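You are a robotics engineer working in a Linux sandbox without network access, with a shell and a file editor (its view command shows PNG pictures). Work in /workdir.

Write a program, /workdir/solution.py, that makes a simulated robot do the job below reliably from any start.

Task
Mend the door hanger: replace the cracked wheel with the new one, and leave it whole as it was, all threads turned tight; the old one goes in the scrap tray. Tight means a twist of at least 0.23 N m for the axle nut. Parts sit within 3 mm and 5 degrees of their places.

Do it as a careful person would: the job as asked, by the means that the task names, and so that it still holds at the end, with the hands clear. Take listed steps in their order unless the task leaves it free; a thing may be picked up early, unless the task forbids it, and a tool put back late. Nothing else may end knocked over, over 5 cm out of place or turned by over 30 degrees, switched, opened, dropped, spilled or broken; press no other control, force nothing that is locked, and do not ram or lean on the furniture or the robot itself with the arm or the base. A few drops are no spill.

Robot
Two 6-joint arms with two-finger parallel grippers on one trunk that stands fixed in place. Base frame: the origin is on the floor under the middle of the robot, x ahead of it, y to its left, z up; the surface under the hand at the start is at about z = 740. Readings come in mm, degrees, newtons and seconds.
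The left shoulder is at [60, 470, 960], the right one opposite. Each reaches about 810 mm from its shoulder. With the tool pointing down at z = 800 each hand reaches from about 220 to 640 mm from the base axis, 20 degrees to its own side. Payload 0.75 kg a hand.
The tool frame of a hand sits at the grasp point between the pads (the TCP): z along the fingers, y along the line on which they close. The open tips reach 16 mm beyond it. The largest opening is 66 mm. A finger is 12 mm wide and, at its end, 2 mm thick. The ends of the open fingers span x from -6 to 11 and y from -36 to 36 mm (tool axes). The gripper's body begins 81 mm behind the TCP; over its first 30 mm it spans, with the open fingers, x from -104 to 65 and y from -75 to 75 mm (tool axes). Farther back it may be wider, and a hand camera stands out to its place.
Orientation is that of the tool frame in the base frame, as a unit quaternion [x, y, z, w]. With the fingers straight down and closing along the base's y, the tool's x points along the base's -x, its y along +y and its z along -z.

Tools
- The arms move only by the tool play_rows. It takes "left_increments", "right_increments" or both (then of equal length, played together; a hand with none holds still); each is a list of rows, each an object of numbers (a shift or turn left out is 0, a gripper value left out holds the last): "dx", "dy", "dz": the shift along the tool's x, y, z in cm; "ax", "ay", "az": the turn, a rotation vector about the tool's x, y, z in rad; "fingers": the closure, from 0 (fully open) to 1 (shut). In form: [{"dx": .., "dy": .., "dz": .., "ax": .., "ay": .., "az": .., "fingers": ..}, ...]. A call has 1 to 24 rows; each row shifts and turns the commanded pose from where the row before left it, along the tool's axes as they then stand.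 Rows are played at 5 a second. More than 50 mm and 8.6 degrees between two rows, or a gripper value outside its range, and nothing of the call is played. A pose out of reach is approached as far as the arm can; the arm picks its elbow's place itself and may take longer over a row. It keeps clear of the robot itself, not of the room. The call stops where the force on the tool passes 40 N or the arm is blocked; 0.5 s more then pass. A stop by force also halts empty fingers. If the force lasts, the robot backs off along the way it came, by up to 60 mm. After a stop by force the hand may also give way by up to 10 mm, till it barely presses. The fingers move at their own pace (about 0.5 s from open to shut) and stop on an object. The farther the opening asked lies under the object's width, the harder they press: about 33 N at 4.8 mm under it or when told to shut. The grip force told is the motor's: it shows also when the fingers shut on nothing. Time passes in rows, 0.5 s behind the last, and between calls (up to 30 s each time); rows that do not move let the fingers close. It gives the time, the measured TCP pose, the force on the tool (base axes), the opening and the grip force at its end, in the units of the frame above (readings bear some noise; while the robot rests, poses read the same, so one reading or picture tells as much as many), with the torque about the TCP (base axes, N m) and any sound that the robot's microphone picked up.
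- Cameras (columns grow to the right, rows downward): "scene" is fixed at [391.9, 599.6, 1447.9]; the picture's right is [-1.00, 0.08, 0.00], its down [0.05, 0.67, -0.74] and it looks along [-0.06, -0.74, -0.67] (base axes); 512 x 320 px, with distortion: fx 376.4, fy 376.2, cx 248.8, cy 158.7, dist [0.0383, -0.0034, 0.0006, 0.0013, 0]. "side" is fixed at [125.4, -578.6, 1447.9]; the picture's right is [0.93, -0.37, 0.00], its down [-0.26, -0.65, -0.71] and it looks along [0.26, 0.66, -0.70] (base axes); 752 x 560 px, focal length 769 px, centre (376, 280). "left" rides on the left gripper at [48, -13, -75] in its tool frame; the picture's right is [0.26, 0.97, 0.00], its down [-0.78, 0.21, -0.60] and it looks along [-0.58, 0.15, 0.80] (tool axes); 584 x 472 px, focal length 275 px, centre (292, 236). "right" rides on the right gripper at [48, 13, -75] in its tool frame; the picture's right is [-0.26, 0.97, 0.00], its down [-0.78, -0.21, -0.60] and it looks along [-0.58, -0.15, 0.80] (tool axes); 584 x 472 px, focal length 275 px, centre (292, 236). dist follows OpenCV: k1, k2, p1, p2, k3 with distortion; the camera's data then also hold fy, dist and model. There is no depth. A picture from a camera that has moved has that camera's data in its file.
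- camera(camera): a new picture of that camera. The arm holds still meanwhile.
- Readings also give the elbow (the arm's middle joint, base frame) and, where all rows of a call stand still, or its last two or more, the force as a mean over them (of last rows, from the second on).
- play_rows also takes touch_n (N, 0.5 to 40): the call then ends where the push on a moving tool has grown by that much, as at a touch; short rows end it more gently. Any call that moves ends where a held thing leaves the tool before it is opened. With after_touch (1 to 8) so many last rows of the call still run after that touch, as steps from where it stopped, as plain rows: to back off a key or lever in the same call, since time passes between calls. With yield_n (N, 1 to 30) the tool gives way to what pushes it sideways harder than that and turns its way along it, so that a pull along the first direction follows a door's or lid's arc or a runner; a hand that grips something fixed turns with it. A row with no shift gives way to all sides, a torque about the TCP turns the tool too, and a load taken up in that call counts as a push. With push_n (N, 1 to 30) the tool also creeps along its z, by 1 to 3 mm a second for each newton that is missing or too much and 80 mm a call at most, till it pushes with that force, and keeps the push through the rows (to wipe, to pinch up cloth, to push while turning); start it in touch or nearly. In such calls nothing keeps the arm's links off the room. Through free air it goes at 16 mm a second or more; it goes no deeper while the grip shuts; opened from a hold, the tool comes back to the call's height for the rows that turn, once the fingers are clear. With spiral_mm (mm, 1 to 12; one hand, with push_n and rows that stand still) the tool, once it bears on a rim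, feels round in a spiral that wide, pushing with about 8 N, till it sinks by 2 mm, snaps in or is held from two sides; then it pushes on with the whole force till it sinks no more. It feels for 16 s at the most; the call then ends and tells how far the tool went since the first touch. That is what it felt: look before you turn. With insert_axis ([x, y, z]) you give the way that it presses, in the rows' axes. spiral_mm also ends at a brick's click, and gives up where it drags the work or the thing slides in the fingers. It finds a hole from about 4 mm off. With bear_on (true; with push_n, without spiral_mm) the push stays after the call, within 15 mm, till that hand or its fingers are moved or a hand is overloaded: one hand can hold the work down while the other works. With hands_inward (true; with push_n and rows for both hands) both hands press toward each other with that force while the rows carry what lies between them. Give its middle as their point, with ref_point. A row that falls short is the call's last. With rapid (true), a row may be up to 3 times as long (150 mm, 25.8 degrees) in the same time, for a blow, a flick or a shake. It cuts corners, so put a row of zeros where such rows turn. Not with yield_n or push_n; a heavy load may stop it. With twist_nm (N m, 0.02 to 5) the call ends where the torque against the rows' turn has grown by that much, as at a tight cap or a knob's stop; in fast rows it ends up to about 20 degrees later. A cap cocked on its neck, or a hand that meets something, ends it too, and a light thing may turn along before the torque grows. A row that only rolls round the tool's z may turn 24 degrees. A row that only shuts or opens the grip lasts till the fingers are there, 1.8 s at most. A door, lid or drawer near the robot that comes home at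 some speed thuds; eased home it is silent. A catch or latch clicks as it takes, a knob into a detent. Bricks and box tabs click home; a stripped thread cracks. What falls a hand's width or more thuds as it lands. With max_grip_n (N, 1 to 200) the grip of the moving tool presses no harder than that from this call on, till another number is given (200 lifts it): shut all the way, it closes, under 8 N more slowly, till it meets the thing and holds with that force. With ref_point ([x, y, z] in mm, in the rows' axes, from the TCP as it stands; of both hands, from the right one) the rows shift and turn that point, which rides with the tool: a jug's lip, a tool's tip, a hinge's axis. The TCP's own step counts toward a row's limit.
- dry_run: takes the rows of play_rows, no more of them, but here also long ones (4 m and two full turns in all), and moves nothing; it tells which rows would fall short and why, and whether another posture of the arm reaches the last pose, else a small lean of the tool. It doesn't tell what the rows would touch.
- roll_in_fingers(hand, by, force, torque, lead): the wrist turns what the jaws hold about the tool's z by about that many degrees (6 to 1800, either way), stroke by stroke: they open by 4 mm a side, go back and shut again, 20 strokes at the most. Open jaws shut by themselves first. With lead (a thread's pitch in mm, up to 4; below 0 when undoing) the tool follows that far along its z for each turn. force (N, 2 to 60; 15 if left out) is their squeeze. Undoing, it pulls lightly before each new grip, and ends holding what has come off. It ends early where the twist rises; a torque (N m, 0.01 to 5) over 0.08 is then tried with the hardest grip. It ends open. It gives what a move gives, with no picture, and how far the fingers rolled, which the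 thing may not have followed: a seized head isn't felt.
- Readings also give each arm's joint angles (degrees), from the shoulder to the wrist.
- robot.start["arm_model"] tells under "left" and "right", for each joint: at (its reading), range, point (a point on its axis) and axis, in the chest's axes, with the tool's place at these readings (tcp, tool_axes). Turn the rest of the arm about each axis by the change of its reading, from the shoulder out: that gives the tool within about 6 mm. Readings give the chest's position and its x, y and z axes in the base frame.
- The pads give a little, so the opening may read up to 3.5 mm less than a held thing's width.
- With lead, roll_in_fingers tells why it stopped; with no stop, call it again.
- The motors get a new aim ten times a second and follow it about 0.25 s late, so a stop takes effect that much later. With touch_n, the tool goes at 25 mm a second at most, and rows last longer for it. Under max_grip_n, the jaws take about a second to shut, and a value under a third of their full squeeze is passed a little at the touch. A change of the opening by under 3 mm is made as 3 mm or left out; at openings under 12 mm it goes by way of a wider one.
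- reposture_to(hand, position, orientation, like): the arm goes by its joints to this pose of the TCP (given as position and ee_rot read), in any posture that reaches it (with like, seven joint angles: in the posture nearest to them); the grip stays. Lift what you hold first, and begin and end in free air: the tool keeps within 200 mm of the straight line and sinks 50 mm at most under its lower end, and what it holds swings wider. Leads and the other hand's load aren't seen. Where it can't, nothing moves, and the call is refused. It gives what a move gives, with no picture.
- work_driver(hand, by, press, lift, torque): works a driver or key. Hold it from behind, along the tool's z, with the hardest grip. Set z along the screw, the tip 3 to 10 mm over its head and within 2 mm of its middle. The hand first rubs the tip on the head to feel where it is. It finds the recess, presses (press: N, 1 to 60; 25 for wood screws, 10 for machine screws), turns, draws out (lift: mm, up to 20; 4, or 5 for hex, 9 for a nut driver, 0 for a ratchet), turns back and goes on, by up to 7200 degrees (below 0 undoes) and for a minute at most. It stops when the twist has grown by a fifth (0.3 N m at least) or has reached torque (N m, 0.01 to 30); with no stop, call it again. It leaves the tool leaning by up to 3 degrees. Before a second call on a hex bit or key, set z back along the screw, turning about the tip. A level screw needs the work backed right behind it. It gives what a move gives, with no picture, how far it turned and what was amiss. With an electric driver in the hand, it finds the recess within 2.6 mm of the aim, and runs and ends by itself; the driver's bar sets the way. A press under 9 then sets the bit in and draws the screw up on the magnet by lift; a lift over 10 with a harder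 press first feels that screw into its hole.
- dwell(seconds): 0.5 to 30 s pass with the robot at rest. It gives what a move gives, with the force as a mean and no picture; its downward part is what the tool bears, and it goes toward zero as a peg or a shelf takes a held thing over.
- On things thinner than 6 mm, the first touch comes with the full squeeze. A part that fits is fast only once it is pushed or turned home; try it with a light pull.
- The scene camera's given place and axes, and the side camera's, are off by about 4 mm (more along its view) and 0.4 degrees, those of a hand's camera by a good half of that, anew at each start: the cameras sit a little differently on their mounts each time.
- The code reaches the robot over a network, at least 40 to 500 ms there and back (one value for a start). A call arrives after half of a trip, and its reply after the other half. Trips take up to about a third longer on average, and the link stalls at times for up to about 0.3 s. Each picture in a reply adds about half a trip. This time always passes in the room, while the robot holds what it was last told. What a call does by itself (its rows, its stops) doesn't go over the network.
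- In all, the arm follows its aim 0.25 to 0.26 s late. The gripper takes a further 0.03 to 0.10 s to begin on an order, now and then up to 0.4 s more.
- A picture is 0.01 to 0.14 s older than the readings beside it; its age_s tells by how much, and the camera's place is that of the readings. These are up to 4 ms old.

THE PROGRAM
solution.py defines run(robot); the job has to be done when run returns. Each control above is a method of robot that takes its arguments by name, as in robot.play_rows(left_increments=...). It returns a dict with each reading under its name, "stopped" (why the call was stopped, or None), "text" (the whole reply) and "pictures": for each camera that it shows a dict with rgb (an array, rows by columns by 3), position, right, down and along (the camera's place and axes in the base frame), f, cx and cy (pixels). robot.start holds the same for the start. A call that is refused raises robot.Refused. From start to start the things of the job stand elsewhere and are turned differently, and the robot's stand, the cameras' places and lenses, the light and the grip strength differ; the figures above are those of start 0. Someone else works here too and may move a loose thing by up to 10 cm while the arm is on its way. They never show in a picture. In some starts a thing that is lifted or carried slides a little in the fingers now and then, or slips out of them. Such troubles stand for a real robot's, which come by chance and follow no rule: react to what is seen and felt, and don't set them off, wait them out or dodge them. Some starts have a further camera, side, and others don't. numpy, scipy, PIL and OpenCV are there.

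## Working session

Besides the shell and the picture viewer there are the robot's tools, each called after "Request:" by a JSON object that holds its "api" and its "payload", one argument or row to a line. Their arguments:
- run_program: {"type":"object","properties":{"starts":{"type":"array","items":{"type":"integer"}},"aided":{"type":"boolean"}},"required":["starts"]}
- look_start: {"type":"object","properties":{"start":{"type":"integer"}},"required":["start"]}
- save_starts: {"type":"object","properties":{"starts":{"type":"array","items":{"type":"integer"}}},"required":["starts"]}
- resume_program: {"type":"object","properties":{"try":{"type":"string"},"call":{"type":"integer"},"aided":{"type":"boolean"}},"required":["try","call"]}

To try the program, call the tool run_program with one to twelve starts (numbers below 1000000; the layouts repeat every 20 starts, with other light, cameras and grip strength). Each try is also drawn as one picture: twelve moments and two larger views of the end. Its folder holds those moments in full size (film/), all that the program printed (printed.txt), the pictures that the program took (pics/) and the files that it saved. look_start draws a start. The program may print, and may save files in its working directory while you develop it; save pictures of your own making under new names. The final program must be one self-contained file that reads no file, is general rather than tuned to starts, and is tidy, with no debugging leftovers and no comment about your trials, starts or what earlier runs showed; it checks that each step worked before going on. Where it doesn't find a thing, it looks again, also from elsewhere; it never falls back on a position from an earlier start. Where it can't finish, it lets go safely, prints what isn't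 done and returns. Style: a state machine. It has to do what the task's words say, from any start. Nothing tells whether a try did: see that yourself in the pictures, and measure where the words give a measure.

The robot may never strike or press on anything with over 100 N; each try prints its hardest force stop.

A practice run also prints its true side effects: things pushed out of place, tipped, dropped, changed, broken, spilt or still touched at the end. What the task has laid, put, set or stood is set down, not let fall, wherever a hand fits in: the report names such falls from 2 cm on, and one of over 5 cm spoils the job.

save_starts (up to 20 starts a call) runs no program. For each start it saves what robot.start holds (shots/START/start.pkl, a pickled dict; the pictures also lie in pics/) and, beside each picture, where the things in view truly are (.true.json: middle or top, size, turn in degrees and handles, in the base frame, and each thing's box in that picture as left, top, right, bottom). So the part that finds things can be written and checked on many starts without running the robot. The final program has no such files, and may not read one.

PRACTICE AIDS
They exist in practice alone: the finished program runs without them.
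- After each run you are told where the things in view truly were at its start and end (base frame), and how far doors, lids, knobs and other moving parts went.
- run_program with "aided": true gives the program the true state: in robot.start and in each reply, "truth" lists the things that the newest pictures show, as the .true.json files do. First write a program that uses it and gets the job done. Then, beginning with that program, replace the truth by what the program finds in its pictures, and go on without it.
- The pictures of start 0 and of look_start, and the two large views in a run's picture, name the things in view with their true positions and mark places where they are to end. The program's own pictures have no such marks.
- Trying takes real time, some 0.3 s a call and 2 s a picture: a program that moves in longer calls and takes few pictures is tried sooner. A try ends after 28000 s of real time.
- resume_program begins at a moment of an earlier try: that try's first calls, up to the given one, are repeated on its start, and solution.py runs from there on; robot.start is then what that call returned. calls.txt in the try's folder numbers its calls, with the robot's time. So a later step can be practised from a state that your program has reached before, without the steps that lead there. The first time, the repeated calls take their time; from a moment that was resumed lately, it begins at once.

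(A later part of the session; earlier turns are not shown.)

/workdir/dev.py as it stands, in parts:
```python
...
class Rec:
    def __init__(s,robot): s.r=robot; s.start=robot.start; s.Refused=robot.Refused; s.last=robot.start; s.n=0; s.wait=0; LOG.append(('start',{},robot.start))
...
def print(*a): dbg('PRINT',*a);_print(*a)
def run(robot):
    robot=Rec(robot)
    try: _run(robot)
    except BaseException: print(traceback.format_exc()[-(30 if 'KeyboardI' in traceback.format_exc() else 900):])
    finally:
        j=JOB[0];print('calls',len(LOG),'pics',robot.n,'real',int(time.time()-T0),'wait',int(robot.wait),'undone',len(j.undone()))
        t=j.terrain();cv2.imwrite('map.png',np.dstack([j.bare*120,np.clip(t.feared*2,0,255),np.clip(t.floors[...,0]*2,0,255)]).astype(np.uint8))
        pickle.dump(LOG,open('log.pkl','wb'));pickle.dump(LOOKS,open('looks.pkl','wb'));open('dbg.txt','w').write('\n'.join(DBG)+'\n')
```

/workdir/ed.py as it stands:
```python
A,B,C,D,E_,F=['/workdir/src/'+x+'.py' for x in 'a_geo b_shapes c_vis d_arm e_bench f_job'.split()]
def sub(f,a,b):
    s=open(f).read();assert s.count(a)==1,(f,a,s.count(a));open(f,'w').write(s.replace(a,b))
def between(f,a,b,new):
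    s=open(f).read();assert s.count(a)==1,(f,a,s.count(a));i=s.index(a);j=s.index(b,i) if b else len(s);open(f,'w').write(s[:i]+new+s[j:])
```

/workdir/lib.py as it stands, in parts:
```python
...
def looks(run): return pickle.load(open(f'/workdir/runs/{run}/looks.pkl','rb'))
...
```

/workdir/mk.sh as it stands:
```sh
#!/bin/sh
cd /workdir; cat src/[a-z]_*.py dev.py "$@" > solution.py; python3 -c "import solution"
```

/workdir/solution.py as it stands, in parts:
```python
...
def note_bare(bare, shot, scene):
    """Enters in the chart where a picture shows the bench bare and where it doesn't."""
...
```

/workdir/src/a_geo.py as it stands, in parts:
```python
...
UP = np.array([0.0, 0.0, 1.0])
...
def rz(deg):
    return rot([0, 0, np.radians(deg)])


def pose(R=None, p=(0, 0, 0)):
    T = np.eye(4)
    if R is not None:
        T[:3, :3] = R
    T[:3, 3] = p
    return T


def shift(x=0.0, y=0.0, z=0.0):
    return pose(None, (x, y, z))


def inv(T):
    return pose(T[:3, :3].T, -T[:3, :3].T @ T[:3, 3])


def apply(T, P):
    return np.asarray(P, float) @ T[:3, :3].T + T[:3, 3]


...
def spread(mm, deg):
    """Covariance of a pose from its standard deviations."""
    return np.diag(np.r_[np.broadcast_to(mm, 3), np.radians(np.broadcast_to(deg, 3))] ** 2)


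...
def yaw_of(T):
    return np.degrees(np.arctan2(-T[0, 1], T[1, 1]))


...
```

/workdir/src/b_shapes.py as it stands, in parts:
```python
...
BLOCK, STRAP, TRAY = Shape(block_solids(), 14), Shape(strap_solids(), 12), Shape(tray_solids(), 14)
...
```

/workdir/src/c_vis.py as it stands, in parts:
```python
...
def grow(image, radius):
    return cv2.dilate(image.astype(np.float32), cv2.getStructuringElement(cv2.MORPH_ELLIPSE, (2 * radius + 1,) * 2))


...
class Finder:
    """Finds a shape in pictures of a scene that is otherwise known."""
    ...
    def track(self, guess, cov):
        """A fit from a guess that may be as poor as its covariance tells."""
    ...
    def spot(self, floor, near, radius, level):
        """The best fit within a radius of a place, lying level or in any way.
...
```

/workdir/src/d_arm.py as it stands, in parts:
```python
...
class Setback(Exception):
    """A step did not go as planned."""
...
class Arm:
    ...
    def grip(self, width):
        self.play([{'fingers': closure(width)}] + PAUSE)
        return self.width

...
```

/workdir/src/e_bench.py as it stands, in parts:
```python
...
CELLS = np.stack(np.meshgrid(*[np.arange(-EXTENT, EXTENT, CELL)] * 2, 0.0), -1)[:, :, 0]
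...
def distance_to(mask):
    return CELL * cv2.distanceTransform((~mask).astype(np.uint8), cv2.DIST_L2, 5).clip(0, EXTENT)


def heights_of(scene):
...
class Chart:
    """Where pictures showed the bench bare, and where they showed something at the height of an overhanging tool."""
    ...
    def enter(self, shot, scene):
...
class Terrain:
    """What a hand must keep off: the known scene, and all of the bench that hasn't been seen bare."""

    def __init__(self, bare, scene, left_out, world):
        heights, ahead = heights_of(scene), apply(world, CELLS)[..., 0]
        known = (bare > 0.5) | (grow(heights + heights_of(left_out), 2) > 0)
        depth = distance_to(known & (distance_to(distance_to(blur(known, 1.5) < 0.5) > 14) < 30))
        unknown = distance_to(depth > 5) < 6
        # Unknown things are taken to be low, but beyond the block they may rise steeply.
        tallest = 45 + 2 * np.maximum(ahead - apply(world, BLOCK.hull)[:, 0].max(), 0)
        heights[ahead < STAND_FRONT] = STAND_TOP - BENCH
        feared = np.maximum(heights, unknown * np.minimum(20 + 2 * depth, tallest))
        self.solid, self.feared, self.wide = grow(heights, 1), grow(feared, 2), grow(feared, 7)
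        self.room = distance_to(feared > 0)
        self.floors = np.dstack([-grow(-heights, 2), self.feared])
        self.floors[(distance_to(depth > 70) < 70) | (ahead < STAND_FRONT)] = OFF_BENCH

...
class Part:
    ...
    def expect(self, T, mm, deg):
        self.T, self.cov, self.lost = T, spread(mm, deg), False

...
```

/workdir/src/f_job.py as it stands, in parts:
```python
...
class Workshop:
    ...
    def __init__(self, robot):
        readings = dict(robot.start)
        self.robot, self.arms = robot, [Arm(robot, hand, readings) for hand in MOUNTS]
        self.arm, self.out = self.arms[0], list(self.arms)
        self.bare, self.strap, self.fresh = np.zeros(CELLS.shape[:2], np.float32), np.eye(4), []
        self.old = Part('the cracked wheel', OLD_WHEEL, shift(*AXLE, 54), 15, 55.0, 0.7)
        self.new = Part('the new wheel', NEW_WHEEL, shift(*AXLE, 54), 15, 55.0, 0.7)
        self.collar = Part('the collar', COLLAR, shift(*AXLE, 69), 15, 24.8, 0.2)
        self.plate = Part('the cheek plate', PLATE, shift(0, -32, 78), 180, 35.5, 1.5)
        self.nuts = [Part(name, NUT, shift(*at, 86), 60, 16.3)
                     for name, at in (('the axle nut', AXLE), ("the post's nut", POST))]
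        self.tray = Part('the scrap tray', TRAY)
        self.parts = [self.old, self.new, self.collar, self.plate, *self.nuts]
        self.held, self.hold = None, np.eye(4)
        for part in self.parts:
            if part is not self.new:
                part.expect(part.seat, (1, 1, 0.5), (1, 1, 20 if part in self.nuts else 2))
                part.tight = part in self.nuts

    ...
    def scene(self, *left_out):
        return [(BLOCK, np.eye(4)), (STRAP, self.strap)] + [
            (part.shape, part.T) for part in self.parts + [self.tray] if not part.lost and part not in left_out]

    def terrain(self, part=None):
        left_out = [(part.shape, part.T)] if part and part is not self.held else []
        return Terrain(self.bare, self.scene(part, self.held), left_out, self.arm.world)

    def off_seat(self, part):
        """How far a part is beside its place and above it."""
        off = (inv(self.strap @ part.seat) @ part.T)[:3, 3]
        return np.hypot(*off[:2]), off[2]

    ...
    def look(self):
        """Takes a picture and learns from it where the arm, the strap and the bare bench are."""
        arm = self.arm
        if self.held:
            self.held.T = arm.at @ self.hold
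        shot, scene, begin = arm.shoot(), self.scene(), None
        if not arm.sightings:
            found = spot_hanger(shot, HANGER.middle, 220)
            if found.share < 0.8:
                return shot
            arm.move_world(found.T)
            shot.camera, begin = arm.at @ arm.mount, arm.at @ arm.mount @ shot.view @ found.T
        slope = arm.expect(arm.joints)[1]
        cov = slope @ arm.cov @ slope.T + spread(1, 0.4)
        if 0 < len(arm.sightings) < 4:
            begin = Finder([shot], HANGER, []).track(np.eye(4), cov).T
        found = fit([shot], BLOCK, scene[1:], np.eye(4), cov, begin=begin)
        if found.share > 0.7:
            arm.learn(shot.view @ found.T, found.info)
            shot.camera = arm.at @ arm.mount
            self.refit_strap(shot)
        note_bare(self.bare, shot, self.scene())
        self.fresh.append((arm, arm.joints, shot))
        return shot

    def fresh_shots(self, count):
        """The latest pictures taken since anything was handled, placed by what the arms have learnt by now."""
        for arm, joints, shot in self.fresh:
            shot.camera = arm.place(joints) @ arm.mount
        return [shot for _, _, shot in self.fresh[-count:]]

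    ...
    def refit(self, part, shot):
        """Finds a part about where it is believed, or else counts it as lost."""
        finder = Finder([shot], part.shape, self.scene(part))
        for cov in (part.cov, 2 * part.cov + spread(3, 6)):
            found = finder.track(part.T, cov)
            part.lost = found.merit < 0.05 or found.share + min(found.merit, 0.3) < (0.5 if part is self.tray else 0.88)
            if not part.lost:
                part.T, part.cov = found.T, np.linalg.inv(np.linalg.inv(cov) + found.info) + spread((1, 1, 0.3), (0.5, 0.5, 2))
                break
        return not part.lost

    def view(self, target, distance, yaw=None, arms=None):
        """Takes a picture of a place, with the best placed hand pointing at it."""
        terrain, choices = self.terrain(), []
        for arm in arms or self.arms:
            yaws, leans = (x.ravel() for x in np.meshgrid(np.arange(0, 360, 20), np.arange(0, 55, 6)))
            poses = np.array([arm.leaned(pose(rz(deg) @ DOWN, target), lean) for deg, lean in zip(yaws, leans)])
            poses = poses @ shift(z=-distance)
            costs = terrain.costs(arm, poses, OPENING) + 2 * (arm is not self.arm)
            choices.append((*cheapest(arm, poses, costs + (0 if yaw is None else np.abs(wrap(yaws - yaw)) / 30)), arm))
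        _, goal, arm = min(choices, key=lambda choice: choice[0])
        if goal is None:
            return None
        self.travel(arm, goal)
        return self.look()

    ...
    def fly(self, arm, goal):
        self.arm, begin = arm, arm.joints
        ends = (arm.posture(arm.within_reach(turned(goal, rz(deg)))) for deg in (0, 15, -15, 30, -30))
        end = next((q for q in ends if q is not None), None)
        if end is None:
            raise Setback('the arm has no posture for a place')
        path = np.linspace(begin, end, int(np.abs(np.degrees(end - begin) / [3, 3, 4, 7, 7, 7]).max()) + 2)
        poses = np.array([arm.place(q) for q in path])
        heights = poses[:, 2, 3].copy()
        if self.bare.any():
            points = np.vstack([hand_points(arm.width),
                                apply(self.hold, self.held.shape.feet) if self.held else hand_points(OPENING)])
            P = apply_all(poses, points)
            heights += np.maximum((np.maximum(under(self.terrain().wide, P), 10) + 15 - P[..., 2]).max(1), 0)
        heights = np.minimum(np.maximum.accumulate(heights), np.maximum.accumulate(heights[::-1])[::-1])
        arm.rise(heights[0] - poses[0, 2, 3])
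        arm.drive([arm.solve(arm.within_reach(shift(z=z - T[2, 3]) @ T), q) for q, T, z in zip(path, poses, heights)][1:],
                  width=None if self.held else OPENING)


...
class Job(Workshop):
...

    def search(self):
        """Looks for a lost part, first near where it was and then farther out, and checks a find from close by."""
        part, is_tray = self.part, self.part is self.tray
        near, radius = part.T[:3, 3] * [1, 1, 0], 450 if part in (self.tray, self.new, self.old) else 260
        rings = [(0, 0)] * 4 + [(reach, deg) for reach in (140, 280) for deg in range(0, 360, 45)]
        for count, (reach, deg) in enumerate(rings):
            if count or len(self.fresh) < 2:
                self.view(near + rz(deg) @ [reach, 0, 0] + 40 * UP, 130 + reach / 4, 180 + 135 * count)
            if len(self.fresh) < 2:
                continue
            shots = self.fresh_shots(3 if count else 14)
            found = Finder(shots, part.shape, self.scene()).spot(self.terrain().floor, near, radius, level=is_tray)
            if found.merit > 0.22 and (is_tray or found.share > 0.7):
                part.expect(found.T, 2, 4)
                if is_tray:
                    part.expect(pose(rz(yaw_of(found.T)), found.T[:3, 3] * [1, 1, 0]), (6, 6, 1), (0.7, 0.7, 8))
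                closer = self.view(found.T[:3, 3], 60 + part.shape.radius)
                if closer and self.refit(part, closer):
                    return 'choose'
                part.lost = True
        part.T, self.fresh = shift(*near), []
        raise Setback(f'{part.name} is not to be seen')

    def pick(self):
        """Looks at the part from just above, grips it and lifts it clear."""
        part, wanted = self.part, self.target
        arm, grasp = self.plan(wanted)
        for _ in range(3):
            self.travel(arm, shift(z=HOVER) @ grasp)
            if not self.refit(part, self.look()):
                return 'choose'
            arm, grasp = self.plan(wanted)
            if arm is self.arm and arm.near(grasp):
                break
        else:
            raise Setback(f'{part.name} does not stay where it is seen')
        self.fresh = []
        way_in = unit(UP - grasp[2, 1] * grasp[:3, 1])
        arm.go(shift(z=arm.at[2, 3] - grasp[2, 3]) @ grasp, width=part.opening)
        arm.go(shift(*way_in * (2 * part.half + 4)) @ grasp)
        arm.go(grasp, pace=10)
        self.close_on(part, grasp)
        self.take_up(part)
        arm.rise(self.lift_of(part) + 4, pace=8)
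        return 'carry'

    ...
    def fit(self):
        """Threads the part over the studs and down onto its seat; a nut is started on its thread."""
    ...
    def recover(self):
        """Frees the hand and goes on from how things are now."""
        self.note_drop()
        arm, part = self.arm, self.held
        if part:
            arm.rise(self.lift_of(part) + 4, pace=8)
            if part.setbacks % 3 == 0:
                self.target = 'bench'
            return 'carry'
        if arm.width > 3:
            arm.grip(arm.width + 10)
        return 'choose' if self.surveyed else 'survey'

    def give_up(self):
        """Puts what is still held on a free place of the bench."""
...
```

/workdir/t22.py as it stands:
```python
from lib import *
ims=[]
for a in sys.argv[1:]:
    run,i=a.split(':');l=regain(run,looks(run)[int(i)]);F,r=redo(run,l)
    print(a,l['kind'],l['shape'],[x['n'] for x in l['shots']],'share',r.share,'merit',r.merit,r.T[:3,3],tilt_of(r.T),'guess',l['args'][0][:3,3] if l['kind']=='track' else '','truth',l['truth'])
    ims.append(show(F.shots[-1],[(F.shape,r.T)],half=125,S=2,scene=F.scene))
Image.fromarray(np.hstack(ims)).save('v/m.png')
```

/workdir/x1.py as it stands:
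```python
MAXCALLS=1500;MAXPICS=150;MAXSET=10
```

View /workdir/v/m.png

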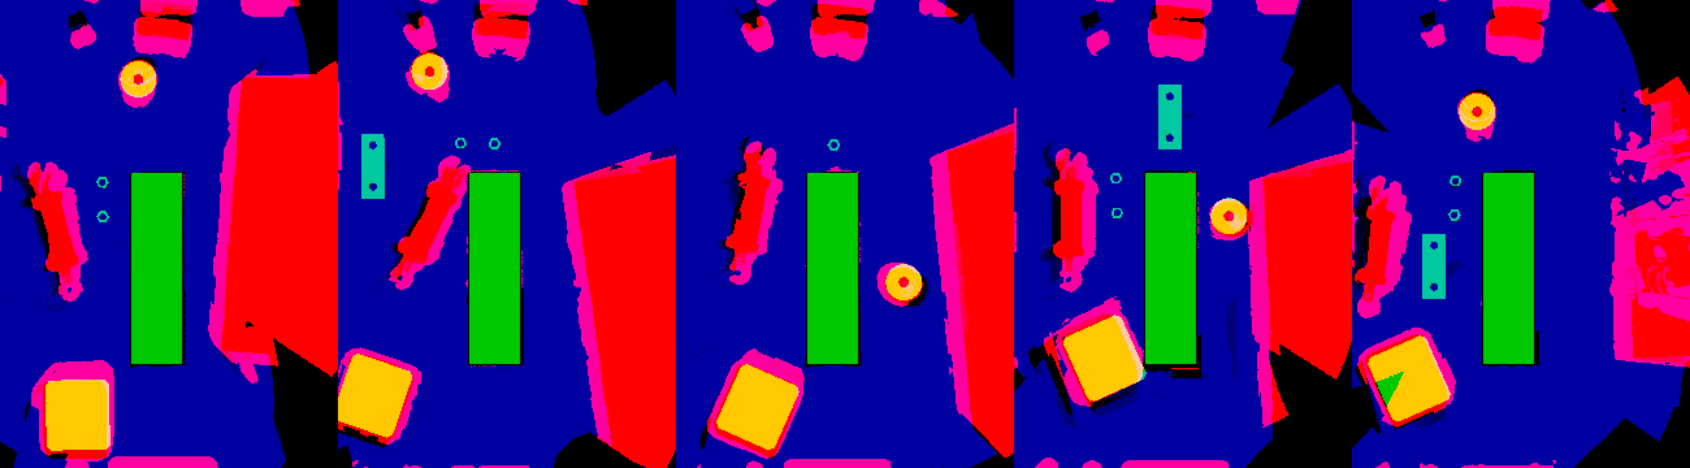

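```bash
cd /workdir && python3 - <<'E'
from ed import *
sub(E_,'''    def __init__(self, bare, scene, left_out, world):
        heights, ahead = heights_of(scene), apply(world, CELLS)[..., 0]
        known = (bare > 0.5) | (grow(heights + heights_of(left_out), 2) > 0)
''','''    def __init__(self, chart, scene, left_out, world):
        heights, ahead = heights_of(scene), apply(world, CELLS)[..., 0]
        gap = distance_to(heights + heights_of(left_out) > 0)
        known = (chart.bare > 0.5) | (gap < 5)
''')
sub(E_,'''        feared = np.maximum(heights, unknown * np.minimum(20 + 2 * depth, tallest))
''','''        overhangs = 28 * ((chart.overhung > 0) & (gap > 20))
        feared = np.max([heights, overhangs, unknown * np.minimum(20 + 2 * depth, tallest)], 0)
''')
sub(F,"self.bare, self.strap, self.fresh = np.zeros(CELLS.shape[:2], np.float32), np.eye(4), []","self.chart, self.strap, self.fresh = Chart(), np.eye(4), []")
sub(F,"Terrain(self.bare,","Terrain(self.chart,")
sub(F,"note_bare(self.bare, shot, self.scene())","self.chart.enter(shot, self.scene())")
sub(F,"if self.bare.any():","if self.chart.bare.any():")
sub('dev.py','j.bare*120','j.chart.bare*120')
E
python3 - <<'E'
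import sys;sys.path.insert(0,'/workdir')
from lib import *
for i,l in enumerate(looks('025_start5')):
    if l['shape']=='scrap tray': print(i,l['kind'],[x['n'] for x in l['shots']])
E
sed -i 's/half=125,S=2/half=int(os.environ.get("H",125)),S=int(os.environ.get("S",2))/' t22.py; H=230 S=1 python3 t22.py 025_start5:12 025_start5:35 025_start15:12
```

```text
11 spot [4, 5, 6, 7, 8, 9, 10, 11, 12]
12 track [13]
30 track [30]
31 track [30]
34 spot [32, 33]
35 track [34]
38 track [36]
63 track [61]
025_start5:12 track scrap tray [13] share 0.5714285714285714 merit 0.4843159074626339 [-101.5   189.77    0.39] 0.6071355793108767 guess [-114.2   181.42    0.  ] truth (array([-114.,  183.,   14.]), 0)
025_start5:35 track scrap tray [34] share 0.5644444444444444 merit 0.5926678158552626 [-113.98  181.74    2.34] 0.4895465101245454 guess [-113.24  181.92    0.  ] truth (array([-114.,  183.,   14.]), 0)
025_start15:12 track scrap tray [13] share 0.4011299435028249 merit 0.5451776792156096 [-154.35  220.04    0.78] 0.33949857348077905 guess [-156.04  218.03    0.  ] truth (array([-156.,  218.,   14.]), 0)
```

View /workdir/v/m.png

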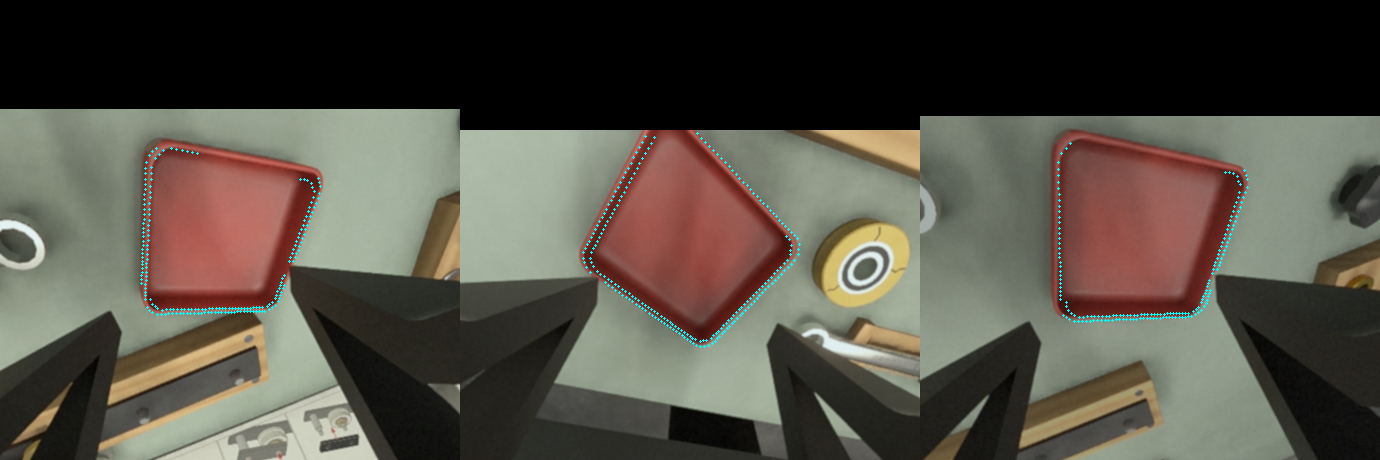

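```bash
cd /workdir && python3 - <<'E'
from ed import *
sub(F,'''        found = fit([shot], BLOCK, scene[1:], np.eye(4), cov, begin=begin)
''','''        found = fit([shot], BLOCK, scene[1:], np.eye(4), cov, begin=begin)
        if 0 < found.share < 0.7:
            found = Finder([shot], BLOCK, scene[1:]).track(np.eye(4), 4 * cov)
''')
sub(F,'''        """Finds a part about where it is believed, or else counts it as lost."""
''','''        """Finds a part about where it is believed and tells how well it matches, or else counts it as lost."""
''')
between(F,'''            if not part.lost:
                part.T, part.cov =''','''    def view(self''','''            if not part.lost:
                part.T, part.cov = found.T, np.linalg.inv(np.linalg.inv(cov) + found.info)
                part.cov += spread((1, 1, 0.3), (0.5, 0.5, 2))
                return found.share + found.merit
        return 0.0

''')
between(F,'    def search(self):','    def pick(self):','''    def search(self):
        """Looks for a lost part, first near where it was and then farther out, and checks a find from close by."""
        part, is_tray, doubtful = self.part, self.part is self.tray, []
        near, radius = part.T[:3, 3] * [1, 1, 0], 450 if part in (self.tray, self.new, self.old) else 260
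        rings = [(0, 0)] * 4 + [(reach, deg) for reach in (140, 280) for deg in range(0, 360, 45)]
        for count, (reach, deg) in enumerate(rings):
            if count or len(self.fresh) < 2:
                place = near + rz(deg + 7 * part.setbacks) @ [reach, 0, 0] + 40 * UP
                self.view(place, 130 + reach / 4, 180 + 135 * count + 20 * part.setbacks)
            if len(self.fresh) < 2:
                continue
            scene = self.scene() + [(part.shape, T) for match, T in doubtful if match]
            finder = Finder(self.fresh_shots(3 if count else 14), part.shape, scene)
            found = finder.spot(self.terrain().floor, near, radius + 20 * part.setbacks, level=is_tray)
            if found.merit > 0.22 and (is_tray or found.share > 0.7):
                part.expect(found.T, 2, 4)
                if is_tray:
                    part.expect(pose(rz(yaw_of(found.T)), found.T[:3, 3] * [1, 1, 0]), (6, 6, 1), (0.7, 0.7, 8))
                closer = self.view(found.T[:3, 3], 60 + part.shape.radius)
                match = self.refit(part, closer) if closer else 0.0
                # Small parts are easily mistaken, so a poor match counts only where no better one turns up.
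                if match > (1.45 if part.shape.radius < 20 else 0):
                    return 'choose'
                doubtful.append((match, part.T))
                part.lost = True
        match, T = max(doubtful, key=lambda find: find[0], default=(0.0, None))
        if match:
            part.expect(T, 2, 4)
            return 'choose'
        part.T, self.fresh = shift(*near), []
        raise Setback(f'{part.name} is not to be seen')

''')
sub(F,'''        if arm.width > 3:
            arm.grip(arm.width + 10)
''','''        if arm.width > 3:
            arm.grip(arm.width + 10)
        if self.part and self.part.setbacks % 4 == 0 and self.off_seat(self.part)[0] > 10:
            self.part.lost, self.fresh = True, []
''')
E
grep -n "off_seat(self.part)" src/f_job.py; python3 - <<'E'
import numpy as np
p=(np.reshape([], (-1, 1, 4, 4)))
print(p.shape)
E
```

```text
624:        if self.part and self.part.setbacks % 4 == 0 and self.off_seat(self.part)[0] > 10:
(0, 1, 4, 4)
```

```bash
cd /workdir && python3 - <<'E'
from ed import *
sub(F,"if self.part and self.part.setbacks % 4 == 0 and","if self.part in self.parts and self.part.setbacks % 4 == 0 and")
E
./mk.sh x1.py
```

```text
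(no output)
```

Request:
{"api": "run_program", "payload": {
  "starts": [0,13,2,6,8,9,10,11,12,14],
  "aided": true
}}

```text
start 0: the program ran to its end; ended at 1140 s after 517 calls; force stops 0; side effects: none; picture: runs/028_start0/film.png
truly, at the start (base frame, mm): new wheel middle [397.0, -204.0, 751.0], turned 19.0 degrees; cheek plate middle [470.0, -177.0, 818.0], turned -90.0 degrees; axle nut middle [470.0, -145.0, 826.0], turned -90.0 degrees; axle nut middle [470.0, -209.0, 826.0], turned -90.0 degrees; cracked wheel middle [470.0, -145.0, 794.0], turned -90.0 degrees; scrap top [355.0, 138.0, 744.0], turned -96.0 degrees; scrap tray middle [355.0, 138.0, 754.0], turned -96.0 degrees; star knob middle [340.0, 249.0, 754.0], turned 0.0 degrees; thumb nut middle [267.0, 242.0, 749.0], turned 0.0 degrees; brass liner middle [420.0, 259.0, 762.0], turned 0.0 degrees; drill bushing middle [480.0, 259.0, 763.0], turned 0.0 degrees; hanger strap middle [470.0, -93.0, 801.0], turned -90.0 degrees; brass liner middle [420.0, 321.0, 762.0], turned 0.0 degrees; star knob middle [340.0, 329.0, 754.0], turned 0.0 degrees; thick washer middle [270.0, 305.0, 744.0], turned 0.0 degrees; stop pin middle [540.0, 259.0, 772.0], turned 0.0 degrees
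truly, at the end (base frame, mm): new wheel middle [471.0, -144.0, 794.0], turned 21.0 degrees; cheek plate middle [472.0, -177.0, 818.0], turned -90.0 degrees; axle nut middle [471.0, -145.0, 826.0], turned -45.0 degrees; axle nut middle [471.0, -209.0, 826.0], turned -104.0 degrees; cracked wheel middle [355.0, 135.0, 755.0], turned -38.0 degrees; scrap top [355.0, 138.0, 744.0], turned -96.0 degrees; star knob middle [340.0, 329.0, 754.0], turned 0.0 degrees; thick washer middle [270.0, 305.0, 744.0], turned 0.0 degrees; nylon liner middle [348.0, -470.0, 748.0], turned -115.0 degrees; star knob middle [340.0, 249.0, 754.0], turned 0.0 degrees; thumb nut middle [267.0, 242.0, 749.0], turned 0.0 degrees; brass liner middle [420.0, 259.0, 762.0], turned 0.0 degrees; drill bushing middle [480.0, 321.0, 763.0], turned 0.0 degrees; nylon liner middle [360.0, -545.0, 748.0], turned -75.0 degrees; combination spanner middle [283.0, -180.0, 757.0], turned -88.0 degrees; rubber buffer middle [290.0, -570.0, 749.0], turned 0.0 degrees
The hanger is mended.
calls 518 pics 62 real 812 wait 710 undone 0

start 13: the program ran to its end; ended at 1804 s after 995 calls; force stops 0; side effects: hr nut1 is still touched; picture: runs/028_start13/film.png
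truly, at the start (base frame, mm): new wheel middle [442.0, -184.0, 751.0], turned -95.0 degrees; brass collar middle [470.0, 55.0, 809.0], turned -90.0 degrees; cheek plate middle [470.0, 23.0, 818.0], turned -90.0 degrees; axle nut middle [470.0, 55.0, 826.0], turned -90.0 degrees; axle nut middle [470.0, -9.0, 826.0], turned -90.0 degrees; cracked wheel middle [470.0, 55.0, 794.0], turned -90.0 degrees; scrap top [344.0, 332.0, 744.0], turned -91.0 degrees; combination spanner middle [315.0, 49.0, 757.0], turned -104.0 degrees; spanner rest middle [315.0, 49.0, 747.0], turned -104.0 degrees; hanger strap middle [470.0, 107.0, 801.0], turned -90.0 degrees; scrap tray middle [344.0, 332.0, 754.0], turned -91.0 degrees; star knob middle [340.0, 449.0, 754.0], turned 0.0 degrees; brass liner middle [420.0, 459.0, 762.0], turned 0.0 degrees; thumb nut middle [267.0, 442.0, 749.0], turned 0.0 degrees; nylon liner middle [348.0, -270.0, 748.0], turned -115.0 degrees; drill bushing middle [480.0, 459.0, 763.0], turned 0.0 degrees
truly, at the end (base frame, mm): new wheel middle [468.0, 55.0, 794.0], turned -98.0 degrees; brass collar middle [468.0, 55.0, 809.0], turned -91.0 degrees; cheek plate middle [468.0, 24.0, 818.0], turned -91.0 degrees; axle nut middle [469.0, 55.0, 826.0], turned 74.0 degrees; axle nut middle [251.0, 48.0, 770.0], turned 90.0 degrees; cracked wheel middle [345.0, 327.0, 755.0], turned -60.0 degrees; scrap top [343.0, 326.0, 744.0], turned -91.0 degrees; combination spanner middle [315.0, 49.0, 757.0], turned -104.0 degrees; spanner rest middle [315.0, 49.0, 747.0], turned -104.0 degrees; hanger strap middle [469.0, 108.0, 801.0], turned -91.0 degrees; scrap tray middle [343.0, 326.0, 754.0], turned -91.0 degrees; rubber buffer middle [290.0,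 -370.0, 749.0], turned 0.0 degrees; nylon liner middle [360.0, -345.0, 748.0], turned -75.0 degrees; nylon liner middle [348.0, -270.0, 748.0], turned -115.0 degrees; slide bar middle [335.0, -515.0, 748.0], turned -85.0 degrees; bolt guide middle [490.0, -325.0, 751.0], turned -94.0 degrees
Setback in carry: there is no place for the post's nut
^^^^
KeyboardInterrupt: calls

calls 996 pics 151 real 1277 wait 1109 undone 2

start 2: the program ran to its end; ended at 1292 s after 570 calls; force stops 0; side effects: none; picture: runs/028_start2/film.png
truly, at the start (base frame, mm): new wheel middle [418.0, -280.0, 751.0], turned -167.0 degrees; cheek plate middle [470.0, -77.0, 818.0], turned -90.0 degrees; axle nut middle [470.0, -45.0, 826.0], turned -90.0 degrees; axle nut middle [470.0, -109.0, 826.0], turned -90.0 degrees; cracked wheel middle [470.0, -45.0, 794.0], turned -90.0 degrees; scrap top [358.0, 241.0, 744.0], turned -79.0 degrees; scrap tray middle [358.0, 241.0, 754.0], turned -79.0 degrees; hanger strap middle [470.0, 7.0, 801.0], turned -90.0 degrees; combination spanner middle [315.0, -94.0, 757.0], turned -109.0 degrees; star knob middle [340.0, 349.0, 754.0], turned 0.0 degrees; thumb nut middle [267.0, 342.0, 749.0], turned 0.0 degrees; spanner rest middle [315.0, -94.0, 747.0], turned -109.0 degrees; brass liner middle [420.0, 359.0, 762.0], turned 0.0 degrees; drill bushing middle [480.0, 359.0, 763.0], turned 0.0 degrees; thick washer middle [270.0, 405.0, 744.0], turned 0.0 degrees; brass liner middle [420.0, 421.0, 762.0], turned 0.0 degrees
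truly, at the end (base frame, mm): new wheel middle [469.0, -45.0, 794.0], turned -170.0 degrees; cheek plate middle [468.0, -76.0, 818.0], turned -91.0 degrees; axle nut middle [469.0, -45.0, 826.0], turned 15.0 degrees; axle nut middle [469.0, -109.0, 826.0], turned -165.0 degrees; cracked wheel middle [360.0, 236.0, 755.0], turned -15.0 degrees; scrap top [358.0, 239.0, 744.0], turned -78.0 degrees; star knob middle [340.0, 349.0, 754.0], turned 0.0 degrees; thumb nut middle [267.0, 342.0, 749.0], turned 0.0 degrees; star knob middle [340.0, 429.0, 754.0], turned 0.0 degrees; thick washer middle [270.0, 405.0, 744.0], turned 0.0 degrees; nylon liner middle [348.0, -370.0, 748.0], turned -115.0 degrees; brass liner middle [420.0, 359.0, 762.0], turned 0.0 degrees; rubber buffer middle [290.0, -470.0, 749.0], turned 0.0 degrees; brass liner middle [420.0, 421.0, 762.0], turned 0.0 degrees; nylon liner middle [360.0, -445.0, 748.0], turned -75.0 degrees; thick washer middle [270.0, 465.0, 744.0], turned 0.0 degrees
The hanger is mended.
calls 571 pics 72 real 951 wait 794 undone 0

start 6: the program ran to its end; ended at 1123 s after 522 calls; force stops 0; side effects: none; picture: runs/028_start6/film.png
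truly, at the start (base frame, mm): new wheel middle [322.0, -224.0, 751.0], turned 172.0 degrees; cheek plate middle [470.0, -77.0, 818.0], turned -90.0 degrees; axle nut middle [470.0, -45.0, 826.0], turned -90.0 degrees; axle nut middle [470.0, -109.0, 826.0], turned -90.0 degrees; cracked wheel middle [470.0, -45.0, 794.0], turned -90.0 degrees; scrap top [369.0, 194.0, 744.0], turned -99.0 degrees; combination spanner middle [356.0, -43.0, 757.0], turned -60.0 degrees; spanner rest middle [356.0, -43.0, 747.0], turned -60.0 degrees; hanger strap middle [470.0, 7.0, 801.0], turned -90.0 degrees; nylon liner middle [348.0, -370.0, 748.0], turned -115.0 degrees; bolt guide middle [480.0, -360.0, 751.0], turned -84.0 degrees; scrap tray middle [369.0, 194.0, 754.0], turned -99.0 degrees; bolt guide middle [490.0, -425.0, 751.0], turned -94.0 degrees; nylon liner middle [360.0, -445.0, 748.0], turned -75.0 degrees; leaflet middle [727.0, -36.0, 873.0], turned -97.0 degrees; thumb nut middle [267.0, 342.0, 749.0], turned 0.0 degrees
truly, at the end (base frame, mm): new wheel middle [469.0, -46.0, 794.0], turned 45.0 degrees; cheek plate middle [468.0, -77.0, 818.0], turned -91.0 degrees; axle nut middle [469.0, -45.0, 826.0], turned 74.0 degrees; axle nut middle [468.0, -109.0, 826.0], turned -164.0 degrees; cracked wheel middle [368.0, 191.0, 755.0], turned -91.0 degrees; scrap top [369.0, 192.0, 744.0], turned -100.0 degrees; star knob middle [340.0, 349.0, 754.0], turned 0.0 degrees; star knob middle [340.0, 429.0, 754.0], turned 0.0 degrees; thumb nut middle [267.0, 342.0, 749.0], turned 0.0 degrees; thick washer middle [270.0, 405.0, 744.0], turned 0.0 degrees; brass liner middle [420.0, 359.0, 762.0], turned 0.0 degrees; brass liner middle [420.0, 421.0, 762.0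], turned 0.0 degrees; nylon liner middle [348.0, -370.0, 748.0], turned -115.0 degrees; thick washer middle [270.0, 465.0, 744.0], turned 0.0 degrees; rubber buffer middle [290.0, -470.0, 749.0], turned 0.0 degrees; nylon liner middle [360.0, -445.0, 748.0], turned -75.0 degrees
The hanger is mended.
calls 523 pics 52 real 832 wait 737 undone 0

start 8: the program ran to its end; ended at 1043 s after 513 calls; force stops 0; side effects: none; picture: runs/028_start8/film.png
truly, at the start (base frame, mm): new wheel middle [460.0, -281.0, 751.0], turned 172.0 degrees; cheek plate middle [520.0, -127.0, 818.0], turned -90.0 degrees; axle nut middle [520.0, -95.0, 826.0], turned -90.0 degrees; axle nut middle [520.0, -159.0, 826.0], turned -90.0 degrees; cracked wheel middle [520.0, -95.0, 794.0], turned -90.0 degrees; scrap top [345.0, 119.0, 744.0], turned -87.0 degrees; scrap tray middle [345.0, 119.0, 754.0], turned -87.0 degrees; thumb nut middle [317.0, 292.0, 749.0], turned 0.0 degrees; star knob middle [390.0, 299.0, 754.0], turned 0.0 degrees; brass liner middle [470.0, 309.0, 762.0], turned 0.0 degrees; hanger strap middle [520.0, -43.0, 801.0], turned -90.0 degrees; combination spanner middle [355.0, -134.0, 757.0], turned -72.0 degrees; thick washer middle [320.0, 355.0, 744.0], turned 0.0 degrees; spanner rest middle [355.0, -134.0, 747.0], turned -72.0 degrees; drill bushing middle [530.0, 309.0, 763.0], turned 0.0 degrees; star knob middle [390.0, 379.0, 754.0], turned 0.0 degrees
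truly, at the end (base frame, mm): new wheel middle [521.0, -95.0, 794.0], turned 155.0 degrees; brass collar middle [521.0, -95.0, 809.0], turned -115.0 degrees; cheek plate middle [521.0, -126.0, 818.0], turned 91.0 degrees; axle nut middle [521.0, -95.0, 826.0], turned 137.0 degrees; axle nut middle [522.0, -159.0, 826.0], turned -103.0 degrees; cracked wheel middle [346.0, 122.0, 755.0], turned -60.0 degrees; scrap top [343.0, 119.0, 744.0], turned -88.0 degrees; star knob middle [390.0, 379.0, 754.0], turned 0.0 degrees; thick washer middle [320.0, 355.0, 744.0], turned 0.0 degrees; thick washer middle [320.0, 415.0, 744.0], turned 0.0 degrees; thumb nut middle [317.0, 292.0, 749.0], turned 0.0 degrees; star knob middle [390.0, 299.0, 754.0], turned 0.0 degrees; nylon liner middle [398.0, -420.0, 748.0], turned -115.0 degrees; keeper bar middle [355.0, 495.0, 751.0], turned -78.0 degrees; rubber buffer middle [340.0, -520.0, 749.0], turned 0.0 degrees; brass liner middle [470.0, 371.0, 762.0], turned 0.0 degrees
Setback in pick: the fingers did not close on the cheek plate
The hanger is mended.
calls 514 pics 58 real 765 wait 673 undone 0

start 9: the program ran to its end; ended at 1464 s after 643 calls; force stops 0; side effects: none; picture: runs/028_start9/film.png
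truly, at the start (base frame, mm): new wheel middle [501.0, -270.0, 751.0], turned 102.0 degrees; cheek plate middle [520.0, -127.0, 818.0], turned -90.0 degrees; axle nut middle [520.0, -95.0, 826.0], turned -90.0 degrees; axle nut middle [520.0, -159.0, 826.0], turned -90.0 degrees; cracked wheel middle [520.0, -95.0, 794.0], turned -90.0 degrees; scrap top [331.0, 118.0, 744.0], turned -95.0 degrees; scrap tray middle [331.0, 118.0, 754.0], turned -95.0 degrees; combination spanner middle [351.0, -87.0, 757.0], turned -115.0 degrees; spanner rest middle [351.0, -87.0, 747.0], turned -115.0 degrees; thumb nut middle [317.0, 292.0, 749.0], turned 0.0 degrees; hanger strap middle [520.0, -43.0, 801.0], turned -90.0 degrees; star knob middle [390.0, 299.0, 754.0], turned 0.0 degrees; brass liner middle [470.0, 309.0, 762.0], turned 0.0 degrees; thick washer middle [320.0, 355.0, 744.0], turned 0.0 degrees; star knob middle [390.0, 379.0, 754.0], turned 0.0 degrees; drill bushing middle [530.0, 309.0, 763.0], turned 0.0 degrees
truly, at the end (base frame, mm): new wheel middle [521.0, -94.0, 794.0], turned -61.0 degrees; brass collar middle [521.0, -94.0, 809.0], turned -66.0 degrees; cheek plate middle [521.0, -127.0, 818.0], turned -90.0 degrees; axle nut middle [521.0, -95.0, 826.0], turned -165.0 degrees; axle nut middle [521.0, -159.0, 826.0], turned -163.0 degrees; cracked wheel middle [331.0, 118.0, 755.0], turned -30.0 degrees; scrap top [332.0, 117.0, 744.0], turned -95.0 degrees; star knob middle [390.0, 379.0, 754.0], turned 0.0 degrees; thick washer middle [320.0, 355.0, 744.0], turned 0.0 degrees; thick washer middle [320.0, 415.0, 744.0], turned 0.0 degrees; thumb nut middle [317.0, 292.0, 749.0], turned 0.0 degrees; star knob middle [390.0, 299.0, 754.0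], turned 0.0 degrees; nylon liner middle [398.0, -420.0, 748.0], turned -115.0 degrees; keeper bar middle [355.0, 495.0, 751.0], turned -78.0 degrees; rubber buffer middle [340.0, -520.0, 749.0], turned 0.0 degrees; brass liner middle [470.0, 371.0, 762.0], turned 0.0 degrees
The hanger is mended.
calls 644 pics 81 real 1021 wait 885 undone 0

start 10: the program ran to its end; ended at 1001 s after 471 calls; force stops 0; side effects: none; picture: runs/028_start10/film.png
truly, at the start (base frame, mm): new wheel middle [290.0, -376.0, 751.0], turned 120.0 degrees; cheek plate middle [470.0, -177.0, 818.0], turned -90.0 degrees; axle nut middle [470.0, -145.0, 826.0], turned -90.0 degrees; axle nut middle [470.0, -209.0, 826.0], turned -90.0 degrees; cracked wheel middle [470.0, -145.0, 794.0], turned -90.0 degrees; scrap top [333.0, 82.0, 744.0], turned -81.0 degrees; scrap tray middle [333.0, 82.0, 754.0], turned -81.0 degrees; hanger strap middle [470.0, -93.0, 801.0], turned -90.0 degrees; star knob middle [340.0, 249.0, 754.0], turned 0.0 degrees; brass liner middle [420.0, 259.0, 762.0], turned 0.0 degrees; thumb nut middle [267.0, 242.0, 749.0], turned 0.0 degrees; drill bushing middle [480.0, 259.0, 763.0], turned 0.0 degrees; combination spanner middle [305.0, -188.0, 757.0], turned -103.0 degrees; spanner rest middle [305.0, -188.0, 747.0], turned -103.0 degrees; stop pin middle [540.0, 259.0, 772.0], turned 0.0 degrees; brass liner middle [420.0, 321.0, 762.0], turned 0.0 degrees
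truly, at the end (base frame, mm): new wheel middle [469.0, -145.0, 794.0], turned 127.0 degrees; brass collar middle [469.0, -145.0, 809.0], turned -91.0 degrees; cheek plate middle [468.0, -177.0, 818.0], turned -91.0 degrees; axle nut middle [469.0, -145.0, 826.0], turned 135.0 degrees; axle nut middle [469.0, -209.0, 826.0], turned -105.0 degrees; cracked wheel middle [333.0, 85.0, 755.0], turned 45.0 degrees; scrap top [333.0, 82.0, 744.0], turned -81.0 degrees; star knob middle [340.0, 329.0, 754.0], turned 0.0 degrees; keeper bar middle [305.0, 445.0, 751.0], turned -78.0 degrees; thick washer middle [270.0, 365.0, 744.0], turned 0.0 degrees; brass liner middle [420.0, 321.0, 762.0], turned 0.0 degrees; thick washer middle [270.0, 305.0, 744.0], turned 0.0 degrees; star knob middle [340.0, 249.0, 754.0], turned 0.0 degrees; nylon liner middle [348.0, -470.0, 748.0], turned -115.0 degrees; brass liner middle [420.0, 259.0, 762.0], turned 0.0 degrees; thumb nut middle [267.0, 242.0, 749.0], turned 0.0 degrees
The hanger is mended.
calls 472 pics 53 real 731 wait 647 undone 0

start 11: the program ran to its end; ended at 1200 s after 523 calls; force stops 0; side effects: none; picture: runs/028_start11/film.png
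truly, at the start (base frame, mm): new wheel middle [439.0, -82.0, 751.0], turned -112.0 degrees; cheek plate middle [520.0, -127.0, 818.0], turned -90.0 degrees; axle nut middle [520.0, -95.0, 826.0], turned -90.0 degrees; axle nut middle [520.0, -159.0, 826.0], turned -90.0 degrees; cracked wheel middle [520.0, -95.0, 794.0], turned -90.0 degrees; scrap top [355.0, 127.0, 744.0], turned -111.0 degrees; combination spanner middle [327.0, -89.0, 757.0], turned -72.0 degrees; spanner rest middle [327.0, -89.0, 747.0], turned -73.0 degrees; scrap tray middle [355.0, 127.0, 754.0], turned -111.0 degrees; thumb nut middle [317.0, 292.0, 749.0], turned 0.0 degrees; hanger strap middle [520.0, -43.0, 801.0], turned -90.0 degrees; star knob middle [390.0, 299.0, 754.0], turned 0.0 degrees; brass liner middle [470.0, 309.0, 762.0], turned 0.0 degrees; thick washer middle [320.0, 355.0, 744.0], turned 0.0 degrees
truly, at the end (base frame, mm): new wheel middle [521.0, -94.0, 794.0], turned 115.0 degrees; cheek plate middle [521.0, -127.0, 818.0], turned -90.0 degrees; axle nut middle [521.0, -95.0, 826.0], turned -164.0 degrees; axle nut middle [521.0, -159.0, 826.0], turned 76.0 degrees; cracked wheel middle [358.0, 124.0, 755.0], turned -84.0 degrees; scrap top [355.0, 127.0, 744.0], turned -111.0 degrees; star knob middle [390.0, 379.0, 754.0], turned 0.0 degrees; thick washer middle [320.0, 355.0, 744.0], turned 0.0 degrees; thick washer middle [320.0, 415.0, 744.0], turned 0.0 degrees; thumb nut middle [317.0, 292.0, 749.0], turned 0.0 degrees; star knob middle [390.0, 299.0, 754.0], turned 0.0 degrees; nylon liner middle [398.0, -420.0, 748.0], turned -115.0 degrees; rubber buffer middle [340.0, -520.0, 749.0], turned 0.0 degrees; brass liner middle [470.0, 371.0, 762.0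], turned 0.0 degrees; nylon liner middle [410.0, -495.0, 748.0], turned -75.0 degrees; brass liner middle [470.0, 309.0, 762.0], turned 0.0 degrees
The hanger is mended.
calls 524 pics 55 real 824 wait 728 undone 0

start 12: the program ran to its end; ended at 1218 s after 583 calls; force stops 0; side effects: none; picture: runs/028_start12/film.png
truly, at the start (base frame, mm): new wheel middle [549.0, -229.0, 751.0], turned 125.0 degrees; cheek plate middle [520.0, -127.0, 818.0], turned -90.0 degrees; axle nut middle [520.0, -95.0, 826.0], turned -90.0 degrees; axle nut middle [520.0, -159.0, 826.0], turned -90.0 degrees; cracked wheel middle [520.0, -95.0, 794.0], turned -90.0 degrees; scrap top [381.0, 146.0, 744.0], turned -63.0 degrees; scrap tray middle [381.0, 146.0, 754.0], turned -63.0 degrees; thumb nut middle [317.0, 292.0, 749.0], turned 0.0 degrees; star knob middle [390.0, 299.0, 754.0], turned 0.0 degrees; combination spanner middle [410.0, -87.0, 757.0], turned -85.0 degrees; spanner rest middle [410.0, -88.0, 747.0], turned -85.0 degrees; hanger strap middle [520.0, -43.0, 801.0], turned -90.0 degrees; thick washer middle [320.0, 355.0, 744.0], turned 0.0 degrees; drill bushing middle [530.0, 309.0, 763.0], turned 0.0 degrees; star knob middle [390.0, 379.0, 754.0], turned 0.0 degrees; brass liner middle [470.0, 371.0, 762.0], turned 0.0 degrees
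truly, at the end (base frame, mm): new wheel middle [521.0, -95.0, 794.0], turned 46.0 degrees; cheek plate middle [522.0, -127.0, 818.0], turned -90.0 degrees; axle nut middle [521.0, -94.0, 826.0], turned 14.0 degrees; axle nut middle [521.0, -158.0, 826.0], turned -42.0 degrees; cracked wheel middle [383.0, 147.0, 755.0], turned -73.0 degrees; scrap top [381.0, 146.0, 744.0], turned -63.0 degrees; star knob middle [390.0, 379.0, 754.0], turned 0.0 degrees; thick washer middle [320.0, 355.0, 744.0], turned 0.0 degrees; thick washer middle [320.0, 415.0, 744.0], turned 0.0 degrees; thumb nut middle [317.0, 292.0, 749.0], turned 0.0 degrees; star knob middle [390.0, 299.0, 754.0], turned 0.0 degrees; nylon liner middle [398.0, -420.0, 748.0], turned -115.0 degrees; keeper bar middle [355.0, 495.0, 751.0], turned -78.0 degrees; brass liner middle [470.0, 371.0, 762.0], turned 0.0 degrees; rubber buffer middle [340.0, -520.0, 749.0], turned 0.0 degrees; brass liner middle [470.0, 309.0, 762.0], turned 0.0 degrees
The hanger is mended.
calls 584 pics 59 real 867 wait 778 undone 0

start 14: the program ran to its end; ended at 1338 s after 590 calls; force stops 0; side effects: none; picture: runs/028_start14/film.png
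truly, at the start (base frame, mm): new wheel middle [473.0, -272.0, 751.0], turned -32.0 degrees; cheek plate middle [470.0, -77.0, 818.0], turned -90.0 degrees; axle nut middle [470.0, -45.0, 826.0], turned -90.0 degrees; axle nut middle [470.0, -109.0, 826.0], turned -90.0 degrees; cracked wheel middle [470.0, -45.0, 794.0], turned -90.0 degrees; scrap top [336.0, 215.0, 744.0], turned -58.0 degrees; combination spanner middle [348.0, -12.0, 757.0], turned -101.0 degrees; hanger strap middle [470.0, 7.0, 801.0], turned -90.0 degrees; spanner rest middle [348.0, -12.0, 747.0], turned -101.0 degrees; scrap tray middle [336.0, 215.0, 754.0], turned -58.0 degrees; nylon liner middle [348.0, -370.0, 748.0], turned -115.0 degrees; bolt guide middle [480.0, -360.0, 751.0], turned -84.0 degrees; star knob middle [340.0, 349.0, 754.0], turned 0.0 degrees; thumb nut middle [267.0, 342.0, 749.0], turned 0.0 degrees; brass liner middle [420.0, 359.0, 762.0], turned 0.0 degrees; bolt guide middle [490.0, -425.0, 751.0], turned -94.0 degrees
truly, at the end (base frame, mm): new wheel middle [469.0, -45.0, 794.0], turned -67.0 degrees; cheek plate middle [469.0, -77.0, 818.0], turned 89.0 degrees; axle nut middle [469.0, -45.0, 826.0], turned -165.0 degrees; axle nut middle [469.0, -109.0, 826.0], turned -165.0 degrees; cracked wheel middle [337.0, 213.0, 755.0], turned -151.0 degrees; scrap top [336.0, 214.0, 744.0], turned -58.0 degrees; star knob middle [340.0, 349.0, 754.0], turned 0.0 degrees; star knob middle [340.0, 429.0, 754.0], turned 0.0 degrees; thumb nut middle [267.0, 342.0, 749.0], turned 0.0 degrees; nylon liner middle [348.0, -370.0, 748.0], turned -115.0 degrees; thick washer middle [270.0, 405.0, 744.0], turned 0.0 degrees; brass liner middle [420.0, 359.0, 762.0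], turned 0.0 degrees; brass liner middle [420.0, 421.0, 762.0], turned 0.0 degrees; rubber buffer middle [290.0, -470.0, 749.0], turned 0.0 degrees; nylon liner middle [360.0, -445.0, 748.0], turned -75.0 degrees; thick washer middle [270.0, 465.0, 744.0], turned 0.0 degrees
Setback in carry: stopped in row 10 (right hand): the held thing left the tool; the commanded pose is now the measured one
Setback in pick: stopped in row 6 (right hand): the held thing left the tool; the commanded pose is now the measured one
The hanger is mended.
calls 591 pics 87 real 943 wait 798 undone 0
```

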